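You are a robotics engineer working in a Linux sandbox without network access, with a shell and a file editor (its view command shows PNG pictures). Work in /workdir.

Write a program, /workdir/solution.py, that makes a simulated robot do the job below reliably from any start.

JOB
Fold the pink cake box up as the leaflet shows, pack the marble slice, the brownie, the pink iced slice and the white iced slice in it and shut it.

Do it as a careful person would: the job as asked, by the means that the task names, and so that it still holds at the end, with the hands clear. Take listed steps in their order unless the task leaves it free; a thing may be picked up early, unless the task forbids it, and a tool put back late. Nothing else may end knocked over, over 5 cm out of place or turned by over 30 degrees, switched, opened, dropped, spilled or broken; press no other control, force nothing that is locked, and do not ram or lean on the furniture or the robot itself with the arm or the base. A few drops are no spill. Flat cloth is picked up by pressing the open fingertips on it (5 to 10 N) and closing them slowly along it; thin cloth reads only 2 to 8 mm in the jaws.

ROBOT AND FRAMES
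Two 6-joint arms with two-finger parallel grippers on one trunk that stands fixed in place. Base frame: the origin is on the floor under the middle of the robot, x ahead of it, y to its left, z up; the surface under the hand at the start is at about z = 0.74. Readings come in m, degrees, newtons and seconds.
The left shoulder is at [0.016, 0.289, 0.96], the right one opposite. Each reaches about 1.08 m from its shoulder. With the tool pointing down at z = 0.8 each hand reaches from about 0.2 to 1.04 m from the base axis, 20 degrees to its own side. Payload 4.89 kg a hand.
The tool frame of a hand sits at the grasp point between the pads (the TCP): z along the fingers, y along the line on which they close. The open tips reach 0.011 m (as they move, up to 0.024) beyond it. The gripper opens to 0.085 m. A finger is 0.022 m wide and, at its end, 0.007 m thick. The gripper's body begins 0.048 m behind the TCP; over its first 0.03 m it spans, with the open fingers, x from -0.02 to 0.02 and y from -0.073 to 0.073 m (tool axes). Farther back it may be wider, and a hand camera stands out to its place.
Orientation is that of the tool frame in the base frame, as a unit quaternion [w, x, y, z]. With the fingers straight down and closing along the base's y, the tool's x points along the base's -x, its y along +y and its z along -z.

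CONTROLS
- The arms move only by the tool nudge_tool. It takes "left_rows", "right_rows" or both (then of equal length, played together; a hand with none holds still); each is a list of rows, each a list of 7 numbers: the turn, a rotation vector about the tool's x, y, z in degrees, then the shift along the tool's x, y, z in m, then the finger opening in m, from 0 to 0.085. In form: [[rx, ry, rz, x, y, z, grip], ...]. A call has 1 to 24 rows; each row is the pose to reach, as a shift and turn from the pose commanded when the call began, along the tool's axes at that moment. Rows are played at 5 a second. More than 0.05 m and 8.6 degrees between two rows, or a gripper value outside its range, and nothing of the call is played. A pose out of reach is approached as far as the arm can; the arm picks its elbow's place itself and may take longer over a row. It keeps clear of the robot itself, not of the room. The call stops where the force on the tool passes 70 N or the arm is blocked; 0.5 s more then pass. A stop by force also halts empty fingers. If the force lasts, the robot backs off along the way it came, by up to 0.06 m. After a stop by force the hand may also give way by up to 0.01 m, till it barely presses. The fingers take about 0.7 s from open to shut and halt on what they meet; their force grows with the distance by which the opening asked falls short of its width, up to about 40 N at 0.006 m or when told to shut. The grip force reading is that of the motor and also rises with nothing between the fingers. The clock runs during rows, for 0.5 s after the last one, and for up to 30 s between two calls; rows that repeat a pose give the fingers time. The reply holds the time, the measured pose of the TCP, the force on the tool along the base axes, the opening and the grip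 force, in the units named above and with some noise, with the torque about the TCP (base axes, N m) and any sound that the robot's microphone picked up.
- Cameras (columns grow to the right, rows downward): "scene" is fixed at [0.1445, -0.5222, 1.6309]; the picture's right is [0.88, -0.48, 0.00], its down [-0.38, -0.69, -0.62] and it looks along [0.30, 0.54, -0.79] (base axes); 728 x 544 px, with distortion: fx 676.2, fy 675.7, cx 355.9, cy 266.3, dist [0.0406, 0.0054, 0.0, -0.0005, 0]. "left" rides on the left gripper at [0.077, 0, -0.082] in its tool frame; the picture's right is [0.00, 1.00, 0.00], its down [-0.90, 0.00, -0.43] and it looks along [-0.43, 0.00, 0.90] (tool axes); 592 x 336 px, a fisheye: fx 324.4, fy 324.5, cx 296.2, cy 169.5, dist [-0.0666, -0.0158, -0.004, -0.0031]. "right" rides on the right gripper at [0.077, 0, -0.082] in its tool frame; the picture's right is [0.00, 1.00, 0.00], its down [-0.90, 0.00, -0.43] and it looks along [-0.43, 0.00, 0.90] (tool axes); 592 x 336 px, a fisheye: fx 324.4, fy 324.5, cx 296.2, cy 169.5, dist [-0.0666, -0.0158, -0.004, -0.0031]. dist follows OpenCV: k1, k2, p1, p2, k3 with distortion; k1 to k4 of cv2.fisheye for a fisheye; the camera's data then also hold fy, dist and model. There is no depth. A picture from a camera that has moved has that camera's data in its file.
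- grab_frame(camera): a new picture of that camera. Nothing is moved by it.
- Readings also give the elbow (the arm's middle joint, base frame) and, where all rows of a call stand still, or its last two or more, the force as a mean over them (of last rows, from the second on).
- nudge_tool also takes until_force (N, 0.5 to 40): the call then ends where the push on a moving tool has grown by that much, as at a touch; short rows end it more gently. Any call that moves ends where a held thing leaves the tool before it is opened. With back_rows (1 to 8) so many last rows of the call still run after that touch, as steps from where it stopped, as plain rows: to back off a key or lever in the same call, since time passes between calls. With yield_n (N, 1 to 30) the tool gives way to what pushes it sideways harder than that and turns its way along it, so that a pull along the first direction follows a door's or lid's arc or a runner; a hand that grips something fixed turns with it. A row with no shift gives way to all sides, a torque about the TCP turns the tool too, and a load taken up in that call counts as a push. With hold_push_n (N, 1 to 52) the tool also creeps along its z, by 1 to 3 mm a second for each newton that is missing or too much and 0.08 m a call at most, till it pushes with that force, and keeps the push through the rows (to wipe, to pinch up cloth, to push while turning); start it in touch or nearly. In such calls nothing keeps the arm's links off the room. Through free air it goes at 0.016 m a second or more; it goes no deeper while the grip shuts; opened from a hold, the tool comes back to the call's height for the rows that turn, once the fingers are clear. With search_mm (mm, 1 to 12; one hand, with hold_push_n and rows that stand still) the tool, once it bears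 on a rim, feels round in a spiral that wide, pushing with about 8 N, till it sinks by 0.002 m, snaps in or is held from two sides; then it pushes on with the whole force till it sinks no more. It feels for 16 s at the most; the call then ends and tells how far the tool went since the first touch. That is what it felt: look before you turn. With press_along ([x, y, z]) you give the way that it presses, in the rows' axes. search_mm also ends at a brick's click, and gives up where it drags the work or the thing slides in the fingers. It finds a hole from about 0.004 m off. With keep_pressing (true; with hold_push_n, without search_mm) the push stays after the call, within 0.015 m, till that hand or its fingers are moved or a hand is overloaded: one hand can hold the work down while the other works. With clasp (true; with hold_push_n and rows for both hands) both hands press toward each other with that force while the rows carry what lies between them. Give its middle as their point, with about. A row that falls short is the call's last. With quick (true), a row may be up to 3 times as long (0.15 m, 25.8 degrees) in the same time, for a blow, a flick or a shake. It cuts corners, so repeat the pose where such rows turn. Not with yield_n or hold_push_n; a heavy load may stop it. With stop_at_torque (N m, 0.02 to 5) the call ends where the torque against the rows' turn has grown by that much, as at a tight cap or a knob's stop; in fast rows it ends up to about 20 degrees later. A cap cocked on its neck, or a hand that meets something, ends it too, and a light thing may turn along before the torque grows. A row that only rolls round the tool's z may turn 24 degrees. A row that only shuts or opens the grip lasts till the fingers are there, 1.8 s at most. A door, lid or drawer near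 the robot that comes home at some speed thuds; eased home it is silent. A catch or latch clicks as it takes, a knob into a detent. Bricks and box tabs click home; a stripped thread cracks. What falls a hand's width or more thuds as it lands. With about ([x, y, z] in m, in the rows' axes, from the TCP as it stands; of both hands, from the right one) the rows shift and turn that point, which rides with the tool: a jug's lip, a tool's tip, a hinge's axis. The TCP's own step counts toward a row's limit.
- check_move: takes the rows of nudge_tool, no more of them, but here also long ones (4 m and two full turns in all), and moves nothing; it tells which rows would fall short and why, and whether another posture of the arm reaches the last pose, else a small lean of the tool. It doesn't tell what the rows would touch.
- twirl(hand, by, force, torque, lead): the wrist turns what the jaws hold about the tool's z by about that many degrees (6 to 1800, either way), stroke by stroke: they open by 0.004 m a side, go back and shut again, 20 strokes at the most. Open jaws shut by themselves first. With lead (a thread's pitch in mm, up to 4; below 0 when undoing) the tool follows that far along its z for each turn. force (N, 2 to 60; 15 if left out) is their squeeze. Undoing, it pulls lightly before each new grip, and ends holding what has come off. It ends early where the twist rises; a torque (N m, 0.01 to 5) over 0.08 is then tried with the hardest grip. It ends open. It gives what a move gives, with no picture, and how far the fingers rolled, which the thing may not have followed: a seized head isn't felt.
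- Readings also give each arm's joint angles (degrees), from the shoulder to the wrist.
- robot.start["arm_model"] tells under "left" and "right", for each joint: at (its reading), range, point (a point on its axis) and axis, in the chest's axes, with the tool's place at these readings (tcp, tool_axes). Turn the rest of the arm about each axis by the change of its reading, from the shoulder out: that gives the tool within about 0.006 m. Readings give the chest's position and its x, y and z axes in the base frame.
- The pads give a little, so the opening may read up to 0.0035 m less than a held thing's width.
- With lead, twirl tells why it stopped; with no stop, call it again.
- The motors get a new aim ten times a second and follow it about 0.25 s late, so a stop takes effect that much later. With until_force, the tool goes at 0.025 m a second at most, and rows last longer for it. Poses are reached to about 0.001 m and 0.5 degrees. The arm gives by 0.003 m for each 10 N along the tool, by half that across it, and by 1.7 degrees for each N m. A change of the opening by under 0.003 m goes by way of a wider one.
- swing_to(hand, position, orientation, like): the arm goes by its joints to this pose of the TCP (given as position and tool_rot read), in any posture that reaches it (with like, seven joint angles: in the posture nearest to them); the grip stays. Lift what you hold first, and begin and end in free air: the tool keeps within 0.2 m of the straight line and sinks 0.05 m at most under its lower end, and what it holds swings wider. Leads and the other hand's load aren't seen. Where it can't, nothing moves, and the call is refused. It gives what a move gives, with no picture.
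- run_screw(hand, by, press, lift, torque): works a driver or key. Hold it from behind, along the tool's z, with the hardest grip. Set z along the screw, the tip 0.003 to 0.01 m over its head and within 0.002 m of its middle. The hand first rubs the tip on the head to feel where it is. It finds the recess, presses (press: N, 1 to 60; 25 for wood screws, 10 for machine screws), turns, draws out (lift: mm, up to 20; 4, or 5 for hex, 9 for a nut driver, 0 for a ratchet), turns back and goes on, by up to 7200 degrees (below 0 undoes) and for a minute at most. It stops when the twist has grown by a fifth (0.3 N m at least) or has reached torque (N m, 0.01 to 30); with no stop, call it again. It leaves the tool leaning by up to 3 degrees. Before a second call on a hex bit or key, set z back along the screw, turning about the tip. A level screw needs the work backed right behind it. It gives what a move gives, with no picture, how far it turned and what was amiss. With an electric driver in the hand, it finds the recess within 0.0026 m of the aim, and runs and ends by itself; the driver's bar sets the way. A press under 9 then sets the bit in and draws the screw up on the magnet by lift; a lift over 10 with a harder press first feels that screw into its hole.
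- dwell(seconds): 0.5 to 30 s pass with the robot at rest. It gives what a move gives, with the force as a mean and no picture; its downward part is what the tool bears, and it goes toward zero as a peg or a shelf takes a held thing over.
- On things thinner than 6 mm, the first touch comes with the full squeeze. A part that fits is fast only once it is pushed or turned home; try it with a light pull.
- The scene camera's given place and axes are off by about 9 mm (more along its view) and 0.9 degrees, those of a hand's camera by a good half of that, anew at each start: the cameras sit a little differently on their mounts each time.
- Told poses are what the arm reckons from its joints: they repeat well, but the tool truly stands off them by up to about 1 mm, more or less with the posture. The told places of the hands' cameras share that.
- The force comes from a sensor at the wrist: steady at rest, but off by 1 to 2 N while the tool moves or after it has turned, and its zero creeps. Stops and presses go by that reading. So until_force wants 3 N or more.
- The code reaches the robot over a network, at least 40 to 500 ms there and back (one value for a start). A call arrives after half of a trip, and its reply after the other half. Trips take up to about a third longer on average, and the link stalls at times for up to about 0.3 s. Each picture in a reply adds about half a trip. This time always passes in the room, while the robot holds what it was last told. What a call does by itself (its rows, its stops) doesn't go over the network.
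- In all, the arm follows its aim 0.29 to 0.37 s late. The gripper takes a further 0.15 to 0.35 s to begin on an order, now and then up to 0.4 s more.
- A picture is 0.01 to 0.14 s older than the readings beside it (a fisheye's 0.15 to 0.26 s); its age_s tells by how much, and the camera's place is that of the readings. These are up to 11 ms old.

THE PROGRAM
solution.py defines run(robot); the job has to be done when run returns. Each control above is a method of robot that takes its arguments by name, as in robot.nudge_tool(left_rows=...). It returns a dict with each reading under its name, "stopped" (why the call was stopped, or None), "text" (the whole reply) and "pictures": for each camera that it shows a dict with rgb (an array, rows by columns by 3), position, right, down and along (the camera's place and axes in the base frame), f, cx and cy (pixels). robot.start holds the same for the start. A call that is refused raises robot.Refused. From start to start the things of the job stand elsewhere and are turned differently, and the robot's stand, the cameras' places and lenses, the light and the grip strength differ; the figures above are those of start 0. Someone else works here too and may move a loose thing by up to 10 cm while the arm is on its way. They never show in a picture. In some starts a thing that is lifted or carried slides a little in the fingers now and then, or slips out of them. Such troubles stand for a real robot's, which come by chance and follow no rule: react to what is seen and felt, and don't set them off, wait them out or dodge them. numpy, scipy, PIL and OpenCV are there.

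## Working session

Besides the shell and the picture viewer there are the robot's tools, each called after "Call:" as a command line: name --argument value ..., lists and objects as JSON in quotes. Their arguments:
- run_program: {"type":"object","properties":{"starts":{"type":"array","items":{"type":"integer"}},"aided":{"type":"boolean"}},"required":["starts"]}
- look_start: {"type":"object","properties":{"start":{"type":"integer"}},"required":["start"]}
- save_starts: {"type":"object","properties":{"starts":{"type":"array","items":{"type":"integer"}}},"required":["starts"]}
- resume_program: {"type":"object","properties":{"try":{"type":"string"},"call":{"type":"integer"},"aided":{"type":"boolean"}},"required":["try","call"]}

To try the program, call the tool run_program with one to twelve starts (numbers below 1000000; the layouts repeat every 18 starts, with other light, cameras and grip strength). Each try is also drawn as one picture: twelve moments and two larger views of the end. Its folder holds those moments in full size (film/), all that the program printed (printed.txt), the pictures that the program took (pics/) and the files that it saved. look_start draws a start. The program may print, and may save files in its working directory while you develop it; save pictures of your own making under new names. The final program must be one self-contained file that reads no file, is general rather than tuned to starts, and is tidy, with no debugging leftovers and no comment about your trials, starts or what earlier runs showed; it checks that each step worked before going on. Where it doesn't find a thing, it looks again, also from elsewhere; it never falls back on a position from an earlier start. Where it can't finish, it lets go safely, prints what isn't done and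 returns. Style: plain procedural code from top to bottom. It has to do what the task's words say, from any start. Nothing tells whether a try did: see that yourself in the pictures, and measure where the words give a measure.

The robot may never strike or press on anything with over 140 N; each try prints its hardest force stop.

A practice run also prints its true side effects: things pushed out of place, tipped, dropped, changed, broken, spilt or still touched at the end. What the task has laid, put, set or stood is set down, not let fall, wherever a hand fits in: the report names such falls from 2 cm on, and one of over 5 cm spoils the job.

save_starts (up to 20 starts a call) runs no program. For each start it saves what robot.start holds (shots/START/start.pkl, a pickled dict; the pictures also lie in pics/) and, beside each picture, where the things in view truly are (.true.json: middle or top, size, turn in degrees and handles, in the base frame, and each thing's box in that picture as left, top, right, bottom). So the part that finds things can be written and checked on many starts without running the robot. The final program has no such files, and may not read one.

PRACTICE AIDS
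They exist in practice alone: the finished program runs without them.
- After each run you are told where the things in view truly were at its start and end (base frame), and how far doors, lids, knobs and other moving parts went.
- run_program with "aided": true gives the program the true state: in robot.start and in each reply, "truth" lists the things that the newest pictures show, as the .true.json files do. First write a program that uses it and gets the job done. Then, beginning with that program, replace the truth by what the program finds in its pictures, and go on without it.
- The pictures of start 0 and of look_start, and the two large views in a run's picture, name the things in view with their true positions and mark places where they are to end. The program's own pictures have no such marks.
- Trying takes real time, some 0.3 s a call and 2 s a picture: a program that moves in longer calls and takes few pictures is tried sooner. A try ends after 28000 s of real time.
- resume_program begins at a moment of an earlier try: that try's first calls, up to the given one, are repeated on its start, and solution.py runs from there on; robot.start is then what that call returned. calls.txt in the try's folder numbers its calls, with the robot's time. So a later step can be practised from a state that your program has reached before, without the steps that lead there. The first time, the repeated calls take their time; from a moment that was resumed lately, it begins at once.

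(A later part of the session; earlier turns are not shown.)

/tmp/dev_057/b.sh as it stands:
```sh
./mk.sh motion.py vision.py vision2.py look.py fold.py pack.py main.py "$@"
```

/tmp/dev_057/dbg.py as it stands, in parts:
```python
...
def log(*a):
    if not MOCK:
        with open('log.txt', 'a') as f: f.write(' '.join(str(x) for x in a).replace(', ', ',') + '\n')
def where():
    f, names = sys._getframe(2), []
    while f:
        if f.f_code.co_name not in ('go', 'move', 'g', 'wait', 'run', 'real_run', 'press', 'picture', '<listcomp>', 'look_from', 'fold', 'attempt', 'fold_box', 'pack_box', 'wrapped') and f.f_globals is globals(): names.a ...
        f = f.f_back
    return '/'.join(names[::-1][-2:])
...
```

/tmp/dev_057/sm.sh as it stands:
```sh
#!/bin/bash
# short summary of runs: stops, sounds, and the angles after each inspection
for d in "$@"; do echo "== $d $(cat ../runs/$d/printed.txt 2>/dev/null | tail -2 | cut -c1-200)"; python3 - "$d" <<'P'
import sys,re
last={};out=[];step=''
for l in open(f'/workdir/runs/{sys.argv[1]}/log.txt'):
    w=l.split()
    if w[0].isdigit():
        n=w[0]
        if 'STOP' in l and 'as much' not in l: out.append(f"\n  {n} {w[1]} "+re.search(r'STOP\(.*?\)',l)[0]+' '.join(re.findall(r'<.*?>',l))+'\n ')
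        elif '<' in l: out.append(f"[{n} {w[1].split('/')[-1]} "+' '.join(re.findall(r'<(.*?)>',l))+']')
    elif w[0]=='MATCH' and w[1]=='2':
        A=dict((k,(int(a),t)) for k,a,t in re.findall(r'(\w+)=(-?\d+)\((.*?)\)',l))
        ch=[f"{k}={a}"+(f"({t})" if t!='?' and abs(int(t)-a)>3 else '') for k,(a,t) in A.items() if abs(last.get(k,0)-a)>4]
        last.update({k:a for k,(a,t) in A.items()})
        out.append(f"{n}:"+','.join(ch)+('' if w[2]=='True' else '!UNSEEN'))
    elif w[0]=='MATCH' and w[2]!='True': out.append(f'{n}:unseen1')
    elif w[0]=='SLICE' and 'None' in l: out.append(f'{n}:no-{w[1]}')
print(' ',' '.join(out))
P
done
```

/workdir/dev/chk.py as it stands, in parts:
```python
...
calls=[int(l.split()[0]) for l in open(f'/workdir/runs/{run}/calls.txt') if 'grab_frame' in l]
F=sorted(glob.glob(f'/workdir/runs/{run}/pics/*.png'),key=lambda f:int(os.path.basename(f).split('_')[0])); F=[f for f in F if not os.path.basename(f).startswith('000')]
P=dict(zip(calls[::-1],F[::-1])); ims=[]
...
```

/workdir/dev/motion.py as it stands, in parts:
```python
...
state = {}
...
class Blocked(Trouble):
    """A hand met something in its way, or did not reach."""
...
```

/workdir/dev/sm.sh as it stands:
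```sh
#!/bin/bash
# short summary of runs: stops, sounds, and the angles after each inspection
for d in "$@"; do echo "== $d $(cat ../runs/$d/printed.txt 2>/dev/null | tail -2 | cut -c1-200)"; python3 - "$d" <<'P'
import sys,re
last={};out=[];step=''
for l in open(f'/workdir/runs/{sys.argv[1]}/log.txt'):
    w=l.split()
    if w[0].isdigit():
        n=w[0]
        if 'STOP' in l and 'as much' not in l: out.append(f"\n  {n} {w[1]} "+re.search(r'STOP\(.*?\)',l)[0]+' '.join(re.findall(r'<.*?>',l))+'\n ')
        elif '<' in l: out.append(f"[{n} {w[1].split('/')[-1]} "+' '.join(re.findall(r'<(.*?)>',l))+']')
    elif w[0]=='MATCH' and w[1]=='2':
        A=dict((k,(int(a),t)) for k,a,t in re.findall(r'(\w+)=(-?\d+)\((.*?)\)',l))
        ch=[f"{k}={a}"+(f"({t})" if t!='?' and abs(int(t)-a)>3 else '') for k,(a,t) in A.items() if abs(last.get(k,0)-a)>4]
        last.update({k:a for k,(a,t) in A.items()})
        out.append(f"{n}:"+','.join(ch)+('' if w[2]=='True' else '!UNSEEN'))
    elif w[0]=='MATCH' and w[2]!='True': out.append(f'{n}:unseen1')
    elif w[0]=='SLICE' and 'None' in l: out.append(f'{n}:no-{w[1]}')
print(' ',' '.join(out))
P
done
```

Call:
run_program --starts '[47,48,49,50,51,52]'

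```text
start 47: the program ran to its end; ended at 572 s after 306 calls; force stops 0; side effects: none; picture: runs/074_start47/film.png
truly, at the start (base frame, m): pink cake box middle [0.389, 0.154, 0.741], turned -95.0 degrees; marble slice middle [0.345, -0.174, 0.755], turned -33.0 degrees; pink cake box inside top [0.39, 0.154, 0.742], turned -95.0 degrees; brownie middle [0.416, -0.219, 0.755], turned -33.0 degrees; pink iced slice middle [0.469, -0.134, 0.755], turned -33.0 degrees; white iced slice middle [0.399, -0.089, 0.755], turned -33.0 degrees; pink cake box left lid wing middle [0.58, 0.248, 0.741], turned to 0.0 degrees (shut 90.0, open 0.0); pink cake box lid middle [0.566, 0.137, 0.741], turned to 0.0 degrees (shut 90.0, open 0.0); pink cake box lid flap middle [0.649, 0.129, 0.741], turned to -0.0 degrees (shut 90.0, open 0.0); pink cake box left back ear middle [0.49, 0.266, 0.741], turned to 0.0 degrees (shut 90.0, open 0.0); pink cake box back wall middle [0.48, 0.145, 0.741], turned to -0.0 degrees (shut 90.0, open 0.0); box leaflet middle [0.868, 0.216, 0.873], turned -91.0 degrees; pink cake box left side middle [0.401, 0.275, 0.741], turned to -0.0 degrees (shut 90.0, open 0.0); pink cake box right lid wing middle [0.559, 0.025, 0.741], turned to 0.0 degrees (shut 90.0, open 0.0); pink cake box right back ear middle [0.467, 0.024, 0.741], turned to 0.0 degrees (shut 90.0, open 0.0); pink cake box left front ear middle [0.31, 0.284, 0.741], turned to -0.0 degrees (shut 90.0, open 0.0)
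truly, at the end (base frame, m): pink cake box right lid wing middle [0.432, 0.089, 0.773], turned to 94.7 degrees (shut 90.0, open 0.0); pink cake box left lid wing middle [0.441, 0.271, 0.773], turned to 92.6 degrees (shut 90.0, open 0.0); pink cake box lid middle [0.44, 0.18, 0.793], turned to 92.4 degrees (shut 90.0, open 0.0); pink cake box right side middle [0.43, 0.084, 0.767], turned to 90.2 degrees (shut 90.0, open 0.0); pink cake box left side middle [0.439, 0.276, 0.767], turned to 89.4 degrees (shut 90.0, open 0.0); pink cake box back wall middle [0.5, 0.177, 0.767], turned to 87.7 degrees (shut 90.0, open 0.0); pink cake box wall top middle [0.372, 0.183, 0.793], turned to 85.7 degrees (shut 90.0, open 0.0); pink cake box right front ear middle [0.369, 0.116, 0.767], turned to 89.6 degrees (shut 90.0, open 0.0); pink cake box lid flap middle [0.378, 0.183, 0.771], turned to 87.4 degrees (shut 90.0, open 0.0); pink cake box inner wall middle [0.375, 0.183, 0.768], turned to 93.5 degrees (shut 90.0, open 0.0); pink cake box front wall middle [0.37, 0.183, 0.767], turned to 89.5 degrees (shut 90.0, open 0.0); cake finger tray middle [0.407, -0.154, 0.745], turned -33.0 degrees; box leaflet middle [0.868, 0.216, 0.873], turned -91.0 degrees
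truly, parts that move: pink cake box left lid wing turns from 90 (shut) to 0 (open) degrees: 0 at the start, -0.1 to 159.1 on the way, 92.6 at the end; pink cake box lid turns from 90 (shut) to 0 (open) degrees: 0 at the start, -1.8 to 92.7 on the way, 92.4 at the end; pink cake box lid flap turns from 90 (shut) to 0 (open) degrees: -0 at the start, -0.1 to 125.5 on the way, 87.4 at the end; pink cake box left back ear turns from 90 (shut) to 0 (open) degrees: 0 at the start, -9.8 to 154.8 on the way, 89.5 at the end; pink cake box back wall turns from 90 (shut) to 0 (open) degrees: -0 at the start, -2.4 to 87.7 on the way, 87.7 at the end; pink cake box left side turns from 90 (shut) to 0 (open) degrees: -0 at the start, -0 to 142.5 on the way, 89.4 at the end; pink cake box right lid wing turns from 90 (shut) to 0 (open) degrees: 0 at the start, 0 to 162.5 on the way, 94.7 at the end; pink cake box right back ear turns from 90 (shut) to 0 (open) degrees: 0 at the start, -8.3 to 157.4 on the way, 89.5 at the end

start 48: the program ran to its end; ended at 691 s after 321 calls; force stops 0; side effects: none; picture: runs/074_start48/film.png
truly, at the start (base frame, m): pink cake box middle [0.431, 0.223, 0.741], turned -107.0 degrees; marble slice middle [0.477, -0.259, 0.755], turned 88.0 degrees; pink cake box inside top [0.432, 0.223, 0.742], turned -107.0 degrees; brownie middle [0.479, -0.175, 0.755], turned 88.0 degrees; pink iced slice middle [0.379, -0.172, 0.755], turned 88.0 degrees; white iced slice middle [0.377, -0.256, 0.755], turned 88.0 degrees; pink cake box back wall middle [0.518, 0.198, 0.741], turned to -0.0 degrees (shut 90.0, open 0.0); pink cake box lid middle [0.601, 0.173, 0.741], turned to 0.0 degrees (shut 90.0, open 0.0);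 pink cake box right back ear middle [0.483, 0.081, 0.741], turned to 0.0 degrees (shut 90.0, open 0.0); pink cake box right lid wing middle [0.573, 0.064, 0.741], turned to 0.0 degrees (shut 90.0, open 0.0); pink cake box left back ear middle [0.552, 0.314, 0.741], turned to 0.0 degrees (shut 90.0, open 0.0); pink cake box left lid wing middle [0.637, 0.279, 0.741], turned to 0.0 degrees (shut 90.0, open 0.0); pink cake box lid flap middle [0.681, 0.149, 0.741], turned to -0.0 degrees (shut 90.0, open 0.0); pink cake box right side middle [0.396, 0.106, 0.741], turned to -0.0 degrees (shut 90.0, open 0.0); pink cake box left side middle [0.466, 0.34, 0.741], turned to -0.0 degrees (shut 90.0, open 0.0); pink cake box front wall middle [0.344, 0.249, 0.741], turned to -0.0 degrees (shut 90.0, open 0.0)
truly, at the end (base frame, m): pink cake box right lid wing middle [0.416, 0.049, 0.773], turned to 94.8 degrees (shut 90.0, open 0.0); pink cake box left lid wing middle [0.415, 0.231, 0.773], turned to 93.3 degrees (shut 90.0, open 0.0); pink cake box lid middle [0.419, 0.14, 0.793], turned to 92.2 degrees (shut 90.0, open 0.0); pink cake box right side middle [0.414, 0.044, 0.767], turned to 89.9 degrees (shut 90.0, open 0.0); pink cake box left side middle [0.412, 0.236, 0.767], turned to 89.4 degrees (shut 90.0, open 0.0); pink cake box wall top middle [0.351, 0.139, 0.793], turned to 84.3 degrees (shut 90.0, open 0.0); pink cake box back wall middle [0.479, 0.14, 0.767], turned to 87.7 degrees (shut 90.0, open 0.0); pink cake box lid flap middle [0.357, 0.139, 0.771], turned to 87.6 degrees (shut 90.0, open 0.0); pink cake box inner wall middle [0.353, 0.139, 0.768], turned to 94.9 degrees (shut 90.0, open 0.0); pink cake box front wall middle [0.348, 0.139, 0.767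], turned to 89.5 degrees (shut 90.0, open 0.0); cake finger tray middle [0.428, -0.215, 0.745], turned 88.0 degrees
truly, parts that move: pink cake box back wall turns from 90 (shut) to 0 (open) degrees: -0 at the start, -2.4 to 87.7 on the way, 87.7 at the end; pink cake box lid turns from 90 (shut) to 0 (open) degrees: 0 at the start, -1 to 92.8 on the way, 92.2 at the end; pink cake box right back ear turns from 90 (shut) to 0 (open) degrees: 0 at the start, -8.1 to 156.2 on the way, 89.5 at the end; pink cake box right lid wing turns from 90 (shut) to 0 (open) degrees: 0 at the start, 0 to 162.6 on the way, 94.8 at the end; pink cake box left back ear turns from 90 (shut) to 0 (open) degrees: 0 at the start, -10.6 to 158 on the way, 89.5 at the end; pink cake box left lid wing turns from 90 (shut) to 0 (open) degrees: 0 at the start, -0.1 to 159.8 on the way, 93.3 at the end; pink cake box lid flap turns from 90 (shut) to 0 (open) degrees: -0 at the start, -0.2 to 124.9 on the way, 87.6 at the end; pink cake box right side turns from 90 (shut) to 0 (open) degrees: -0 at the start, -0 to 141.7 on the way, 89.9 at the end

start 49: the program ran to its end; ended at 623 s after 312 calls; force stops 0; side effects: none; picture: runs/074_start49/film.png
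truly, at the start (base frame, m): pink cake box middle [0.45, 0.185, 0.741], turned -93.0 degrees; marble slice middle [0.475, -0.18, 0.755], turned -12.0 degrees; pink cake box inside top [0.451, 0.185, 0.742], turned -93.0 degrees; brownie middle [0.558, -0.197, 0.755], turned -12.0 degrees; pink iced slice middle [0.578, -0.1, 0.755], turned -12.0 degrees; white iced slice middle [0.496, -0.082, 0.755], turned -12.0 degrees; pink cake box left lid wing middle [0.637, 0.288, 0.741], turned to 0.0 degrees (shut 90.0, open 0.0); pink cake box left back ear middle [0.547, 0.302, 0.741], turned to 0.0 degrees (shut 90.0, open 0.0); pink cake box lid middle [0.628, 0.176, 0.741], turned to -0.0 degrees (shut 90.0, open 0.0); cake finger tray middle [0.527, -0.14, 0.745], turned -12.0 degrees; pink cake box lid flap middle [0.71, 0.171, 0.741], turned to -0.0 degrees (shut 90.0, open 0.0); pink cake box back wall middle [0.541, 0.18, 0.741], turned to -0.0 degrees (shut 90.0, open 0.0); pink cake box left side middle [0.457, 0.307, 0.741], turned to -0.0 degrees (shut 90.0, open 0.0); pink cake box right lid wing middle [0.625, 0.064, 0.741], turned to 0.0 degrees (shut 90.0, open 0.0); box leaflet middle [0.961, 0.282, 0.873], turned -89.0 degrees; pink cake box right back ear middle [0.533, 0.059, 0.741], turned to 0.0 degrees (shut 90.0, open 0.0)
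truly, at the end (base frame, m): pink cake box right lid wing middle [0.418, 0.089, 0.774], turned to 93.9 degrees (shut 90.0, open 0.0); pink cake box left lid wing middle [0.42, 0.272, 0.774], turned to 93.1 degrees (shut 90.0, open 0.0); pink cake box lid middle [0.423, 0.18, 0.793], turned to 91.9 degrees (shut 90.0, open 0.0); pink cake box right side middle [0.416, 0.084, 0.767], turned to 89.4 degrees (shut 90.0, open 0.0); pink cake box left side middle [0.418, 0.276, 0.767], turned to 89.4 degrees (shut 90.0, open 0.0); pink cake box back wall middle [0.483, 0.179, 0.767], turned to 87.7 degrees (shut 90.0, open 0.0); pink cake box wall top middle [0.354, 0.181, 0.793], turned to 83.8 degrees (shut 90.0, open 0.0); pink cake box lid flap middle [0.361, 0.181, 0.772], turned to 87.9 degrees (shut 90.0, open 0.0); pink cake box inner wall middle [0.357, 0.181, 0.768], turned to 95.3 degrees (shut 90.0, open 0.0); pink cake box front wall middle [0.352, 0.181, 0.767], turned to 89.5 degrees (shut 90.0, open 0.0); cake finger tray middle [0.527, -0.14, 0.745], turned -12.0 degrees
truly, parts that move: pink cake box left lid wing turns from 90 (shut) to 0 (open) degrees: 0 at the start, 0 to 159.5 on the way, 93.1 at the end; pink cake box left back ear turns from 90 (shut) to 0 (open) degrees: 0 at the start, -8.7 to 157.8 on the way, 89.5 at the end; pink cake box lid turns from 90 (shut) to 0 (open) degrees: -0 at the start, -0.9 to 92.4 on the way, 91.9 at the end; pink cake box lid flap turns from 90 (shut) to 0 (open) degrees: -0 at the start, -0.1 to 127 on the way, 87.9 at the end; pink cake box back wall turns from 90 (shut) to 0 (open) degrees: -0 at the start, -2.4 to 87.7 on the way, 87.7 at the end; pink cake box left side turns from 90 (shut) to 0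 (open) degrees: -0 at the start, -0 to 142 on the way, 89.4 at the end; pink cake box right lid wing turns from 90 (shut) to 0 (open) degrees: 0 at the start, 0 to 161.6 on the way, 93.9 at the end; pink cake box right back ear turns from 90 (shut) to 0 (open) degrees: 0 at the start, -9.5 to 155.9 on the way, 89.5 at the end

start 50: the program ran to its end; ended at 560 s after 312 calls; force stops 0; side effects: none; picture: runs/074_start50/film.png
truly, at the start (base frame, m): pink cake box middle [0.436, 0.069, 0.741], turned -73.0 degrees; marble slice middle [0.497, -0.209, 0.755], turned 166.0 degrees; pink cake box inside top [0.438, 0.07, 0.742], turned -73.0 degrees; brownie middle [0.416, -0.189, 0.755], turned 166.0 degrees; pink iced slice middle [0.391, -0.286, 0.755], turned 166.0 degrees; white iced slice middle [0.473, -0.306, 0.755], turned 166.0 degrees; pink cake box back wall middle [0.523, 0.095, 0.741], turned to -0.0 degrees (shut 90.0, open 0.0); pink cake box lid middle [0.607, 0.12, 0.741], turned to 0.0 degrees (shut 90.0, open 0.0); pink cake box right back ear middle [0.557, -0.022, 0.741], turned to 0.0 degrees (shut 90.0, open 0.0); pink cake box right lid wing middle [0.642, 0.013, 0.741], turned to 0.0 degrees (shut 90.0, open 0.0); pink cake box left back ear middle [0.488, 0.212, 0.741], turned to 0.0 degrees (shut 90.0, open 0.0); pink cake box lid flap middle [0.686, 0.144, 0.741], turned to -0.0 degrees (shut 90.0, open 0.0); pink cake box left lid wing middle [0.578, 0.228, 0.741], turned to 0.0 degrees (shut 90.0, open 0.0); pink cake box right side middle [0.471, -0.048, 0.741], turned to -0.0 degrees (shut 90.0, open 0.0); cake finger tray middle [0.444, -0.247, 0.745], turned 166.0 degrees; pink cake box left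 side middle [0.402, 0.186, 0.741], turned to -0.0 degrees (shut 90.0, open 0.0)
truly, at the end (base frame, m): pink cake box right lid wing middle [0.423, 0.051, 0.774], turned to 93.5 degrees (shut 90.0, open 0.0); pink cake box left lid wing middle [0.425, 0.234, 0.774], turned to 93.2 degrees (shut 90.0, open 0.0); pink cake box lid middle [0.427, 0.142, 0.793], turned to 91.9 degrees (shut 90.0, open 0.0); pink cake box right side middle [0.421, 0.046, 0.767], turned to 89.4 degrees (shut 90.0, open 0.0); pink cake box left side middle [0.423, 0.239, 0.767], turned to 89.4 degrees (shut 90.0, open 0.0); pink cake box back wall middle [0.487, 0.142, 0.767], turned to 87.7 degrees (shut 90.0, open 0.0); pink cake box wall top middle [0.359, 0.143, 0.793], turned to 85.4 degrees (shut 90.0, open 0.0); pink cake box inner wall middle [0.362, 0.143, 0.768], turned to 93.8 degrees (shut 90.0, open 0.0); pink cake box front wall middle [0.357, 0.143, 0.767], turned to 89.5 degrees (shut 90.0, open 0.0); cake finger tray middle [0.444, -0.247, 0.745], turned 166.0 degrees
truly, parts that move: pink cake box back wall turns from 90 (shut) to 0 (open) degrees: -0 at the start, -2.4 to 87.7 on the way, 87.7 at the end; pink cake box lid turns from 90 (shut) to 0 (open) degrees: 0 at the start, -1.1 to 92.4 on the way, 91.9 at the end; pink cake box right back ear turns from 90 (shut) to 0 (open) degrees: 0 at the start, -7.2 to 156.5 on the way, 89.5 at the end; pink cake box right lid wing turns from 90 (shut) to 0 (open) degrees: 0 at the start, 0 to 161.3 on the way, 93.5 at the end; pink cake box left back ear turns from 90 (shut) to 0 (open) degrees: 0 at the start, -10.4 to 156.4 on the way, 89.5 at the end; pink cake box lid flap turns from 90 (shut) to 0 (open) degrees: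 -0 at the start, -0.2 to 126.2 on the way, 87.9 at the end; pink cake box left lid wing turns from 90 (shut) to 0 (open) degrees: 0 at the start, 0 to 160.2 on the way, 93.2 at the end; pink cake box right side turns from 90 (shut) to 0 (open) degrees: -0 at the start, -0 to 141.2 on the way, 89.4 at the end

start 51: the program ran to its end; ended at 584 s after 311 calls; force stops 0; side effects: none; picture: runs/074_start51/film.png
truly, at the start (base frame, m): pink cake box middle [0.398, 0.171, 0.741], turned -89.0 degrees; marble slice middle [0.46, -0.084, 0.755], turned 171.0 degrees; pink cake box inside top [0.399, 0.171, 0.742], turned -89.0 degrees; brownie middle [0.377, -0.071, 0.755], turned 171.0 degrees; pink iced slice middle [0.361, -0.17, 0.755], turned 171.0 degrees; white iced slice middle [0.444, -0.183, 0.755], turned 171.0 degrees; pink cake box left lid wing middle [0.578, 0.285, 0.741], turned to 0.0 degrees (shut 90.0, open 0.0); pink cake box left back ear middle [0.487, 0.294, 0.741], turned to 0.0 degrees (shut 90.0, open 0.0); pink cake box lid middle [0.576, 0.173, 0.741], turned to -0.0 degrees (shut 90.0, open 0.0); pink cake box back wall middle [0.489, 0.172, 0.741], turned to -0.0 degrees (shut 90.0, open 0.0); pink cake box lid flap middle [0.659, 0.174, 0.741], turned to -0.0 degrees (shut 90.0, open 0.0); pink cake box left side middle [0.397, 0.293, 0.741], turned to -0.0 degrees (shut 90.0, open 0.0); pink cake box right lid wing middle [0.581, 0.061, 0.741], turned to 0.0 degrees (shut 90.0, open 0.0); pink cake box right back ear middle [0.49, 0.05, 0.741], turned to 0.0 degrees (shut 90.0, open 0.0); pink cake box left front ear middle [0.305, 0.292, 0.741], turned to -0.0 degrees (shut 90.0, open 0.0); pink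 cake box right side middle [0.4, 0.049, 0.741], turned to -0.0 degrees (shut 90.0, open 0.0)
truly, at the end (base frame, m): pink cake box right lid wing middle [0.419, 0.099, 0.774], turned to 94.2 degrees (shut 90.0, open 0.0); pink cake box left lid wing middle [0.421, 0.282, 0.774], turned to 93.2 degrees (shut 90.0, open 0.0); pink cake box lid middle [0.424, 0.19, 0.793], turned to 92.1 degrees (shut 90.0, open 0.0); pink cake box right side middle [0.417, 0.094, 0.767], turned to 89.5 degrees (shut 90.0, open 0.0); pink cake box left side middle [0.419, 0.286, 0.767], turned to 89.5 degrees (shut 90.0, open 0.0); pink cake box back wall middle [0.484, 0.189, 0.767], turned to 87.7 degrees (shut 90.0, open 0.0); pink cake box wall top middle [0.355, 0.191, 0.793], turned to 85.2 degrees (shut 90.0, open 0.0); pink cake box lid flap middle [0.362, 0.191, 0.771], turned to 87.7 degrees (shut 90.0, open 0.0); pink cake box inner wall middle [0.358, 0.191, 0.768], turned to 94.0 degrees (shut 90.0, open 0.0); pink cake box front wall middle [0.353, 0.191, 0.767], turned to 89.5 degrees (shut 90.0, open 0.0); cake finger tray middle [0.411, -0.127, 0.745], turned 171.0 degrees
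truly, parts that move: pink cake box left lid wing turns from 90 (shut) to 0 (open) degrees: 0 at the start, 0 to 159.8 on the way, 93.2 at the end; pink cake box left back ear turns from 90 (shut) to 0 (open) degrees: 0 at the start, -8.3 to 155.3 on the way, 89.5 at the end; pink cake box lid turns from 90 (shut) to 0 (open) degrees: -0 at the start, -0.9 to 92.5 on the way, 92.1 at the end; pink cake box back wall turns from 90 (shut) to 0 (open) degrees: -0 at the start, -2.4 to 90.5 on the way, 87.7 at the end; pink cake box lid flap turns from 90 (shut) to 0 (open) degrees: -0 at the start, -0.2 to 127 on the way, 87.7 at the end; pink cake box left side turns from 90 (shut) to 0 (open) degrees: -0 at the start, -0 to 141.7 on the way, 89.5 at the end; pink cake box right lid wing turns from 90 (shut) to 0 (open) degrees: 0 at the start, 0 to 162 on the way, 94.2 at the end; pink cake box right back ear turns from 90 (shut) to 0 (open) degrees: 0 at the start, -9.2 to 157.2 on the way, 89.5 at the end

start 52: the program ran to its end; ended at 632 s after 302 calls; force stops 0; side effects: none; picture: runs/074_start52/film.png
truly, at the start (base frame, m): pink cake box middle [0.357, 0.141, 0.741], turned -58.0 degrees; marble slice middle [0.343, -0.175, 0.755], turned -115.0 degrees; pink cake box inside top [0.358, 0.142, 0.742], turned -58.0 degrees; brownie middle [0.307, -0.251, 0.755], turned -115.0 degrees; pink iced slice middle [0.397, -0.294, 0.755], turned -115.0 degrees; white iced slice middle [0.433, -0.218, 0.755], turned -115.0 degrees; pink cake box right lid wing middle [0.57, 0.141, 0.741], turned to 0.0 degrees (shut 90.0, open 0.0); pink cake box right back ear middle [0.497, 0.085, 0.741], turned to 0.0 degrees (shut 90.0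, open 0.0); box leaflet middle [0.851, 0.223, 0.873], turned -92.0 degrees; pink cake box lid middle [0.508, 0.234, 0.741], turned to -0.0 degrees (shut 90.0, open 0.0); pink cake box lid flap middle [0.579, 0.278, 0.741], turned to -0.0 degrees (shut 90.0, open 0.0); pink cake box right side middle [0.42, 0.037, 0.741], turned to -0.0 degrees (shut 90.0, open 0.0); pink cake box back wall middle [0.434, 0.189, 0.741], turned to -0.0 degrees (shut 90.0, open 0.0); cake finger tray middle [0.37, -0.234, 0.745], turned -115.0 degrees; pink cake box right front ear middle [0.342, -0.01, 0.741], turned to -0.0 degrees (shut 90.0, open 0.0); pink cake box left lid wing middle [0.452, 0.332, 0.741], turned to 0.0 degrees (shut 90.0, open 0.0)
truly, at the end (base frame, m): pink cake box right lid wing middle [0.421, 0.051, 0.774], turned to 93.8 degrees (shut 90.0, open 0.0); pink cake box left lid wing middle [0.416, 0.233, 0.774], turned to 94.5 degrees (shut 90.0, open 0.0); pink cake box lid middle [0.422, 0.142, 0.793], turned to 91.9 degrees (shut 90.0, open 0.0); pink cake box right side middle [0.419, 0.046, 0.767], turned to 89.6 degrees (shut 90.0, open 0.0); pink cake box left side middle [0.414, 0.238, 0.767], turned to 89.4 degrees (shut 90.0, open 0.0); pink cake box wall top middle [0.354, 0.14, 0.793], turned to 85.5 degrees (shut 90.0, open 0.0); pink cake box back wall middle [0.482, 0.144, 0.767], turned to 87.7 degrees (shut 90.0, open 0.0); pink cake box lid flap middle [0.36, 0.14, 0.772], turned to 87.9 degrees (shut 90.0, open 0.0); pink cake box inner wall middle [0.357, 0.14, 0.768], turned to 93.7 degrees (shut 90.0, open 0.0); pink cake box front wall middle [0.352, 0.14, 0.767], turned to 89.5 degrees (shut 90.0, open 0.0); cake finger tray middle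 [0.37, -0.234, 0.745], turned -115.0 degrees; box leaflet middle [0.851, 0.223, 0.873], turned -92.0 degrees
truly, parts that move: pink cake box right lid wing turns from 90 (shut) to 0 (open) degrees: 0 at the start, 0 to 160.4 on the way, 93.8 at the end; pink cake box right back ear turns from 90 (shut) to 0 (open) degrees: 0 at the start, -8.1 to 156.9 on the way, 89.5 at the end; pink cake box lid turns from 90 (shut) to 0 (open) degrees: -0 at the start, -0.9 to 92.4 on the way, 91.9 at the end; pink cake box lid flap turns from 90 (shut) to 0 (open) degrees: -0 at the start, -0 to 126.1 on the way, 87.9 at the end; pink cake box right side turns from 90 (shut) to 0 (open) degrees: -0 at the start, -0 to 141.7 on the way, 89.6 at the end; pink cake box back wall turns from 90 (shut) to 0 (open) degrees: -0 at the start, -2.4 to 87.7 on the way, 87.7 at the end; pink cake box right front ear turns from 90 (shut) to 0 (open) degrees: -0 at the start, -8.1 to 148 on the way, 89.6 at the end; pink cake box left lid wing turns from 90 (shut) to 0 (open) degrees: 0 at the start, 0 to 161.8 on the way, 94.5 at the end
```

```bash
cd /workdir/dev; ./sm.sh 074_start47 074_start48 074_start49 074_start50 074_start51 074_start52; cat pk.sh; for s in 47 48 49 50 51 52; do ./pk.sh 074_start$s | cut -c1-700; done
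```

```text
== 074_start47 
  31: 40: 58:ls=84 76:rs=84 92:lfe=80,lbe=90 108:rfe=80,rbe=99 
  134 fold_front/roll_front STOP(row 3 : the held thing left the tool; the commande)
  [140 press_down heard: click,click] 148:fw=89,wt=90,iw=90,ls=90,lfe=90,rs=90,rfe=90 164:bw=38 176:lw=94 188:rw=96 202:flap=69 285:bw=23 306:bw=86,lid=93,flap=87
== 074_start48 
  31: 40: 49: 67:ls=84 85:rs=85 101:lfe=81,lbe=97 117:rfe=80,rbe=107 
  143 fold_front/roll_front STOP(row 2 : the held thing left the tool; the commande)
  [149 press_down heard: click,click] 157:fw=89,wt=90,iw=90,ls=90,lfe=90,rfe=90 166: 182:bw=37 194:lw=94 206:rw=97 220:flap=70 300: 321:bw=86,lid=93,flap=87
== 074_start49 
  31: 40: 58:ls=85 76:rs=85 92:lfe=80,lbe=102 108:lbe=107,rfe=80,rbe=107 
  133 roll_front/roll STOP(row 2 : the held thing left the tool; the commande)
  [143 latch_front heard: click,click] 148:fw=90,wt=90,iw=90,ls=90,lfe=90,rfe=90 157: 173:bw=39 185:lw=94 197:rw=96 211:flap=71 291: 312:bw=86,lid=93,flap=87
== 074_start50 
  31: 40: 58:ls=85 76:rs=83 92:lfe=80,lbe=98 108:rfe=78,rbe=92 
  133 roll_front/roll STOP(row 2 : the held thing left the tool; the commande)
  [143 latch_front heard: click,click] 148:fw=89,wt=90,iw=90,lfe=90,lbe=109,rs=90,rfe=90 157: 173:bw=39 185:lw=94 197:rw=95 211:flap=70 291: 312:bw=86,lid=93,flap=87
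== 074_start51 
  31: 40: 58:ls=84 76:rs=84 92:lfe=79,lbe=92 108:rfe=81,rbe=95 [142 latch_front heard: click,click] 147:fw=89,wt=90,iw=90,ls=90,lfe=90,lbe=98,rs=90,rfe=90 156: 172:bw=40 184:lw=93 196:rw=96 210:flap=71 290: 311:bw=86,lid=93,flap=87
== 074_start52 
  31: 40: 58:ls=83 76:rs=84 92:lfe=81,lbe=98 108:rfe=81,rbe=92 [140 latch_front heard: click,click] 147:fw=89,wt=90,iw=90,ls=90,lfe=90,lbe=107,rs=90,rfe=90 163:bw=39 175:lw=94 187:rw=95 201:flap=71 281: 302:bw=86,lid=92,flap=87
#!/bin/bash
for d in "$@"; do echo "== $d $(tail -1 ../runs/$d/printed.txt 2>/dev/null | cut -c1-200)"; python3 - "$d" <<'P'
import sys,re
out='';T={};cur=None;on=False
for l in open(f'/workdir/runs/{sys.argv[1]}/log.txt'):
    w=l.split()
    for a,c,y,t in re.findall(r' (ms|brownie|pis|wis)=(\[.*?\])/(-?\d+)/t(\d+)',l): T[a[0]]=(eval(c),t)
    if w[0]=='DROP': out+=f'\n {w[1][0]} {w[-1]}:'; on=True
    elif w[0]=='PACKED': out+=' => '+' '.join(w[-3:]); on=False
    elif w[0]=='SLICE' and (on or 'DROP' not in out and 'reach' ):
        k=w[1][0]; r=re.search(r'(0\.\d+) (None|\[.*?\])',l); e=re.search(r'err (\[.*?\])',l)
        if r[1] in('0.04','0.03') or r[2]=='None' and r[1]!='0.22': out+=f' {n}'+{'0.04':'h','0.03':'b','0.14':'s'}[r[1]]+('-' if r[2]=='None' else f"{eval(r[2])[3]:.0f}"+(f"(t{T[k][1]} z{T[k][0][2]} e{(eval(e[1])[0]**2+eval(e[1])[1]**2)**.5:.0f})" if e and k in T else ''))
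    elif w[0].isdigit():
        n=w[0]; f=w[1].split('/')[-1]
        if on or 'DROP' not in out:
            if 'STOP' in l and not(f=='set_down' and 'as much' in l): out+=f" [{n} {f} {re.search(r'STOP.(.{30})',l)[1][8:]} z{re.search(r'R.*?,.*?,(.*?)]',l)[1] if ' R[' in l else ''}]"
            if f!=cur and f in('pick_slice','lay_on_tray','place_slice'): out+=' '+{'pick_slice':'P'+re.search(r' g(\d+)',l)[1] if ' g' in l else 'P','lay_on_tray':'LAY','place_slice':'PLACE'}[f]
            if f not in('box_stayed','set_down'): cur=f
print(out)
P
done
== 074_start47 
 [47 peel the force on the tool  z] [65 peel the force on the tool  z0.4] [116 peel the force on the tool  z0.4] [134 roll_front the held thing left th z17.2] 206h0 209h0 P80 PLACE 224b0 228h0 P80 PLACE 243b0 247h0 P80 PLACE 262b0 266h0 P80 PLACE 281b0
== 074_start48 
 [56 peel the force on the tool  z] [74 peel the force on the tool  z0.4] [125 peel the force on the tool  z0.1] [143 roll_front the held thing left th z16.2] 224h0 P80 PLACE 239b0 243h0 P80 PLACE 258b0 262h0 P80 PLACE 277b0 281h0 P80 PLACE 296b0
== 074_start49 
 [47 peel the force on the tool  z] [65 peel the force on the tool  z-0.3] [116 peel the force on the tool  z-0.3] [133 roll the held thing left th z20.0] 215h0 P80 PLACE 230b0 234h0 P80 PLACE 249b0 253h0 P80 PLACE 268b0 272h0 P80 PLACE 287b0
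== 074_start50 
 [47 peel the force on the tool  z] [65 peel the force on the tool  z-0.1] [116 peel the force on the tool  z-0.3] [133 roll the held thing left th z21.4] 215h0 P80 PLACE 230b0 234h0 P80 PLACE 249b0 253h0 P80 PLACE 268b0 272h0 P80 PLACE 287b0
== 074_start51 
 [47 peel the force on the tool  z] [65 peel the force on the tool  z0.4] [116 peel the force on the tool  z0.3] 214h0 P80 PLACE 229b0 233h0 P80 PLACE 248b0 252h0 P80 PLACE 267b0 271h0 P80 PLACE 286b0
== 074_start52 
 [47 peel the force on the tool  z] [65 peel the force on the tool  z0.3] [116 peel the force on the tool  z0.3] 205h0 P79 PLACE 220b0 224h0 P79 PLACE 239b0 243h0 P80 PLACE 258b0 262h0 P80 PLACE 277b0
```

```bash
cd /workdir/dev; cat > endpics.py <<'EOF'
"""endpics.py RUN...: for each run, the left camera's last view of the open box, and both last views."""
import sys,glob,os,numpy as np,cv2
rows=[]
for run in sys.argv[1:]:
    F=sorted(glob.glob(f'/workdir/runs/{run}/pics/*.png'),key=lambda f:int(os.path.basename(f).split('_')[0]))
    N=[int(os.path.basename(f).split('_')[0]) for f in F]
    pairs=[i for i in range(1,len(F)) if N[i]==N[i-1]+1 and 'left' in F[i-1] and 'right' in F[i]]
    a,b=pairs[-2],pairs[-1]
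    ims=[cv2.imread(F[a-1])[20:290,60:460],cv2.imread(F[b-1])[20:290,60:460],cv2.resize(cv2.imread(sorted(glob.glob(f'/workdir/runs/{run}/film/*.png'))[-1]),(432,270))]
    cv2.putText(ims[0],run,(5,18),0,0.6,(0,255,255),2); rows.append(np.hstack(ims))
cv2.imwrite('/workdir/w/end.png',np.vstack(rows))
EOF
python3 endpics.py 074_start47 074_start48 074_start49 074_start50 074_start51 074_start52
```

```text
(no output)
```

View /workdir/w/end.png

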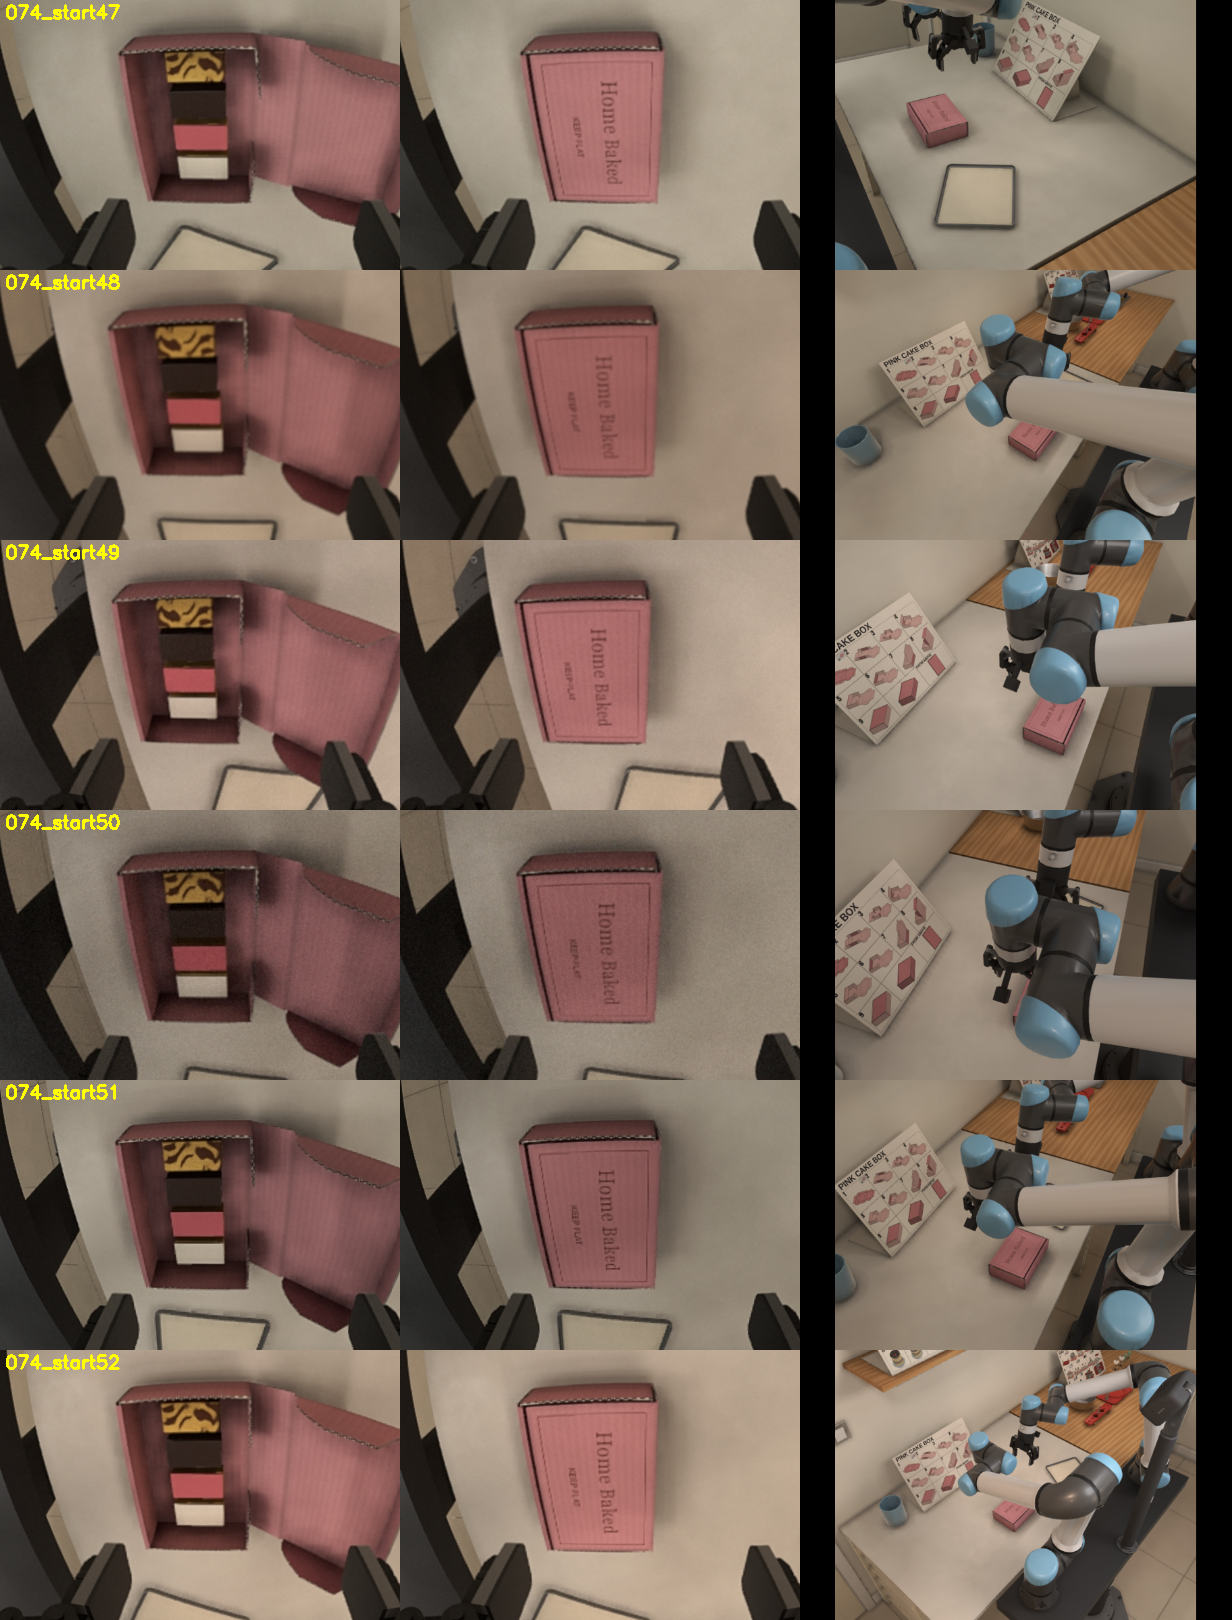

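```bash
cd /workdir/dev; cat vision2.py; cat > brk.py <<'EOF'


import random
BREAK = {"step": None, "left": None, "seen": set()}
real_move = move
def move(*a, **k):
    r = real_move(*a, **k)
    if BREAK["left"] is not None and not where().split('/')[0] in ('hold', 'hold_flat', 'take', 'bring_to_place', 'inspect', 'carry_box', 'let_go') and 'inspect' not in where():
        BREAK["left"] -= 1
        if BREAK["left"] < 0:
            BREAK["left"] = None; log('   BREAK', BREAK["step"], where())
            raise Blocked("injected")
    return r
def breaking(name, moves):
    f = globals()[name]
    def wrapped(*a):
        key = (name, a[0] if a and isinstance(a[0], str) else '')
        if key not in BREAK["seen"]:
            BREAK["seen"].add(key)
            rng = random.Random(str(key) + str(np.round(state["spots"][0], 3)))
            BREAK.update(step=key, left=rng.randrange(*moves))
        try: return f(*a)
        finally: BREAK["left"] = None
    globals()[name] = wrapped
for name, moves in (('fold_side', (2, 7)), ('fold_ears', (0, 4)), ('fold_front', (3, 22)), ('raise_back', (1, 7)), ('fold_wing', (0, 3)), ('fold_flap', (1, 5)), ('shut_lid', (1, 11))):
    breaking(name, moves)
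EOF
./b.sh dbg.py brk.py; python3 mockrun.py 3 2>&1 | tail -n 3 | cut -c1-500; sed -i "s/    elif w\[0\]=='MATCH' and w\[1\]=='2':/    elif w[0]=='BREAK': out.append(f'\\\\n  BREAK@{n} {w[-1]}')\n&/" sm.sh; grep -n BREAK sm.sh
```

```text
def from_above(view, image, corner, size, height, step):
    """An image of the view, laid out on a level plane: rows along y, columns along x. NaN where it shows nothing."""
    x, y = np.meshgrid(*(np.arange(low, low + length, step) for low, length in zip(corner, size)))
    pixels = project(view, np.stack([x, y, np.full_like(x, height)], axis=-1))
    plane = sample(image, pixels)
    plane[(pixels < 1).any(axis=-1) | (pixels > np.array(image.shape[1::-1]) - 2).any(axis=-1)] = np.nan
    return plane


def above(value, low, high):
    return np.clip((value - low) / (high - low), 0, 1).astype(np.float32)


def likeness_to(name, view):
    """How much each pixel looks like the slice's top, like its crumb and like what may show at its foot."""
    light = np.log(cv2.GaussianBlur(view["rgb"].astype(np.float32), (0, 0), 1) + 4)
    red, green, blue = np.moveaxis(light - np.median(light[view["vote"] < 0], axis=0), -1, 0)
    yellow, ruddy, brightest = green - blue, red - green, max(0.12, np.percentile(blue, 99.6))
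    dark = above(-red, 0.42, 0.66)
    fudge = dark * above(blue - red, -0.58, -0.42) * above(-ruddy, -0.4, -0.3)
    cocoa = dark * above(ruddy, 0.24, 0.34) * above(yellow, 0.1, 0.2)
    marble = above(yellow, 0.12, 0.24) * above(red - blue, 0.3, 0.5)
    sponge = above(yellow, 0.25, 0.45) * above(-ruddy, -0.3, -0.22)
    pink = above(ruddy - 0.7 * yellow + red / 2, 0.42, 0.58) * above(-yellow, 0, 0.08)
    white = above((blue - 2 * np.maximum(ruddy, 0)) / brightest, -0.2, 0.8)
    cake, anything = np.max([marble, pink, above(white, 0.7, 0.9)], axis=0), np.ones_like(red)
    return dict(zip(SLICES, ((marble, marble, cake), (fudge, cocoa, np.maximum(cake, dark)),
                             (pink, sponge, anything), (white, sponge, anything))))[name]


def oblongs(likeness, half, reach, least):
    """Oblongs of this half size that reach the least likeness and stand out on all four sides: score, column, row, turn."""
    grid = np.stack(np.meshgrid(np.linspace(-1, 1, 13), np.linspace(-1, 1, 13)), axis=-1)
    rim = np.stack([grid[0], grid[-1], grid[:, 0], grid[:, -1]])

    def sides(pose, *margins):
        points = np.concatenate([rim * (half + margin) for margin in margins], axis=1)
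        return sample(likeness, pose[:2] + points @ turn(UP, pose[2])[:2, :2].T).mean(axis=1)

    def score(pose):
        return sides(pose, -10, -7, -4, -2, -1).mean() - sides(pose, 1, 2, 4).mean()

    blobs = cv2.GaussianBlur(likeness, (0, 0), 10) - cv2.GaussianBlur(likeness, (0, 0), 24)
    blobs[np.hypot(*np.indices(blobs.shape) - (len(blobs) - 1) / 2) > reach] = -1
    for _ in range(6 if reach > 50 else 2):
        _, peak, _, spot = cv2.minMaxLoc(blobs)
        if peak < 0.1:
            return
        cv2.circle(blobs, spot, 30, -1, -1)
        pose, value = max((climb(score, (*spot, degrees), (4, 4, 16), 6) for degrees in (0, 60, 120)), key=lambda fit: fit[1])
        inside, outside = sides(pose, -10, -8, -6, -4).mean(), np.minimum(sides(pose, 3, 5), sides(pose, 14)).max()
        if value > 0.45 and inside > max(least, 2 * outside):
            yield value, *pose


def from_walls(point):
    """How far a point lies outside the box's walls; below 0 inside."""
    return (np.abs(in_box(np.array([*point[:2], 0]))[:2]) - (HALF_DEPTH, HALF_WIDTH)).max()


def find_slice(view, name, near, reach):
    """A slice within reach of near: x, y, degrees of its length, and 1 if it lies on its side or top, else 0. Or None.
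    Its footprint is what looks like it both at its top's height and at the ground's, which leaves out its flanks."""
    step, size, corner = 0.001, [2 * reach + 0.12] * 2, np.asarray(near[:2]) - reach - 0.06
    floor = TABLE + CARD if from_walls(near) < 0 else TRAY_FLOOR
    top, crumb, foot = likeness_to(name, view)
    foot, fits = from_above(view, cv2.morphologyEx(foot, cv2.MORPH_CLOSE, np.ones((7, 7))), corner, size, floor + 0.004, step), []
    for image, width, height, tumbled in ((top, SLICE_WIDTH, SLICE_HEIGHT, 0), (crumb, CRUMB_HEIGHT, SLICE_WIDTH, 1),
                                          (crumb, SLICE_WIDTH, SLICE_HEIGHT, 1)):
        likeness = np.nan_to_num(np.minimum(from_above(view, image, corner, size, floor + height, step), foot), nan=0.6)
        likeness = cv2.morphologyEx(likeness, cv2.MORPH_OPEN, cv2.getStructuringElement(cv2.MORPH_ELLIPSE, (13, 13)))
        for value, column, row, degrees in oblongs(likeness, np.array([SLICE_LENGTH, width]) / 2 / step, reach / step,
                                                   0.85 if tumbled else 0.55):
            fits.append((value - 0.03 * tumbled, corner[0] + column * step, corner[1] + row * step, degrees, tumbled))
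    return np.array(max(fits)[1:]) if fits else None


def find_leaflet(view, y):
    """How far ahead the table is clear along this line: the x of the leaflet's foot, or None."""
    step, first = 0.002, state["box"][0] + 0.25
    light = np.log(from_above(view, view["rgb"].astype(np.float32), (first, y - 0.12), (0.3, 0.24), TABLE, step) + 4)
    pink = cv2.dilate(np.nan_to_num(light @ PINKNESS), np.ones((5, 7))) > PINK
    lines = cv2.morphologyEx(np.nan_to_num(light[..., 1]), cv2.MORPH_BLACKHAT, np.ones((1, 9))) > 0.13
    share = cv2.dilate((lines & ~pink).astype(np.float32), np.ones((1, 5))).mean(axis=0)
    return first + step * (np.argmax(share > 0.25) + 2) if share.max() > 0.25 else None
3 t=538 calls=249 [0.42  0.153 0.   ] [make_room/calibrate: elbow 22 (right)] [lock_front/let_go: arms 5 (elbow/body)] [lock_front/inspect: arms 5 (elbow/body)]  [lock_front/fold_front: arms 15 (link-10.005/knob)]
12:    elif w[0]=='BREAK': out.append(f'\n  BREAK@{n} {w[-1]}')
```

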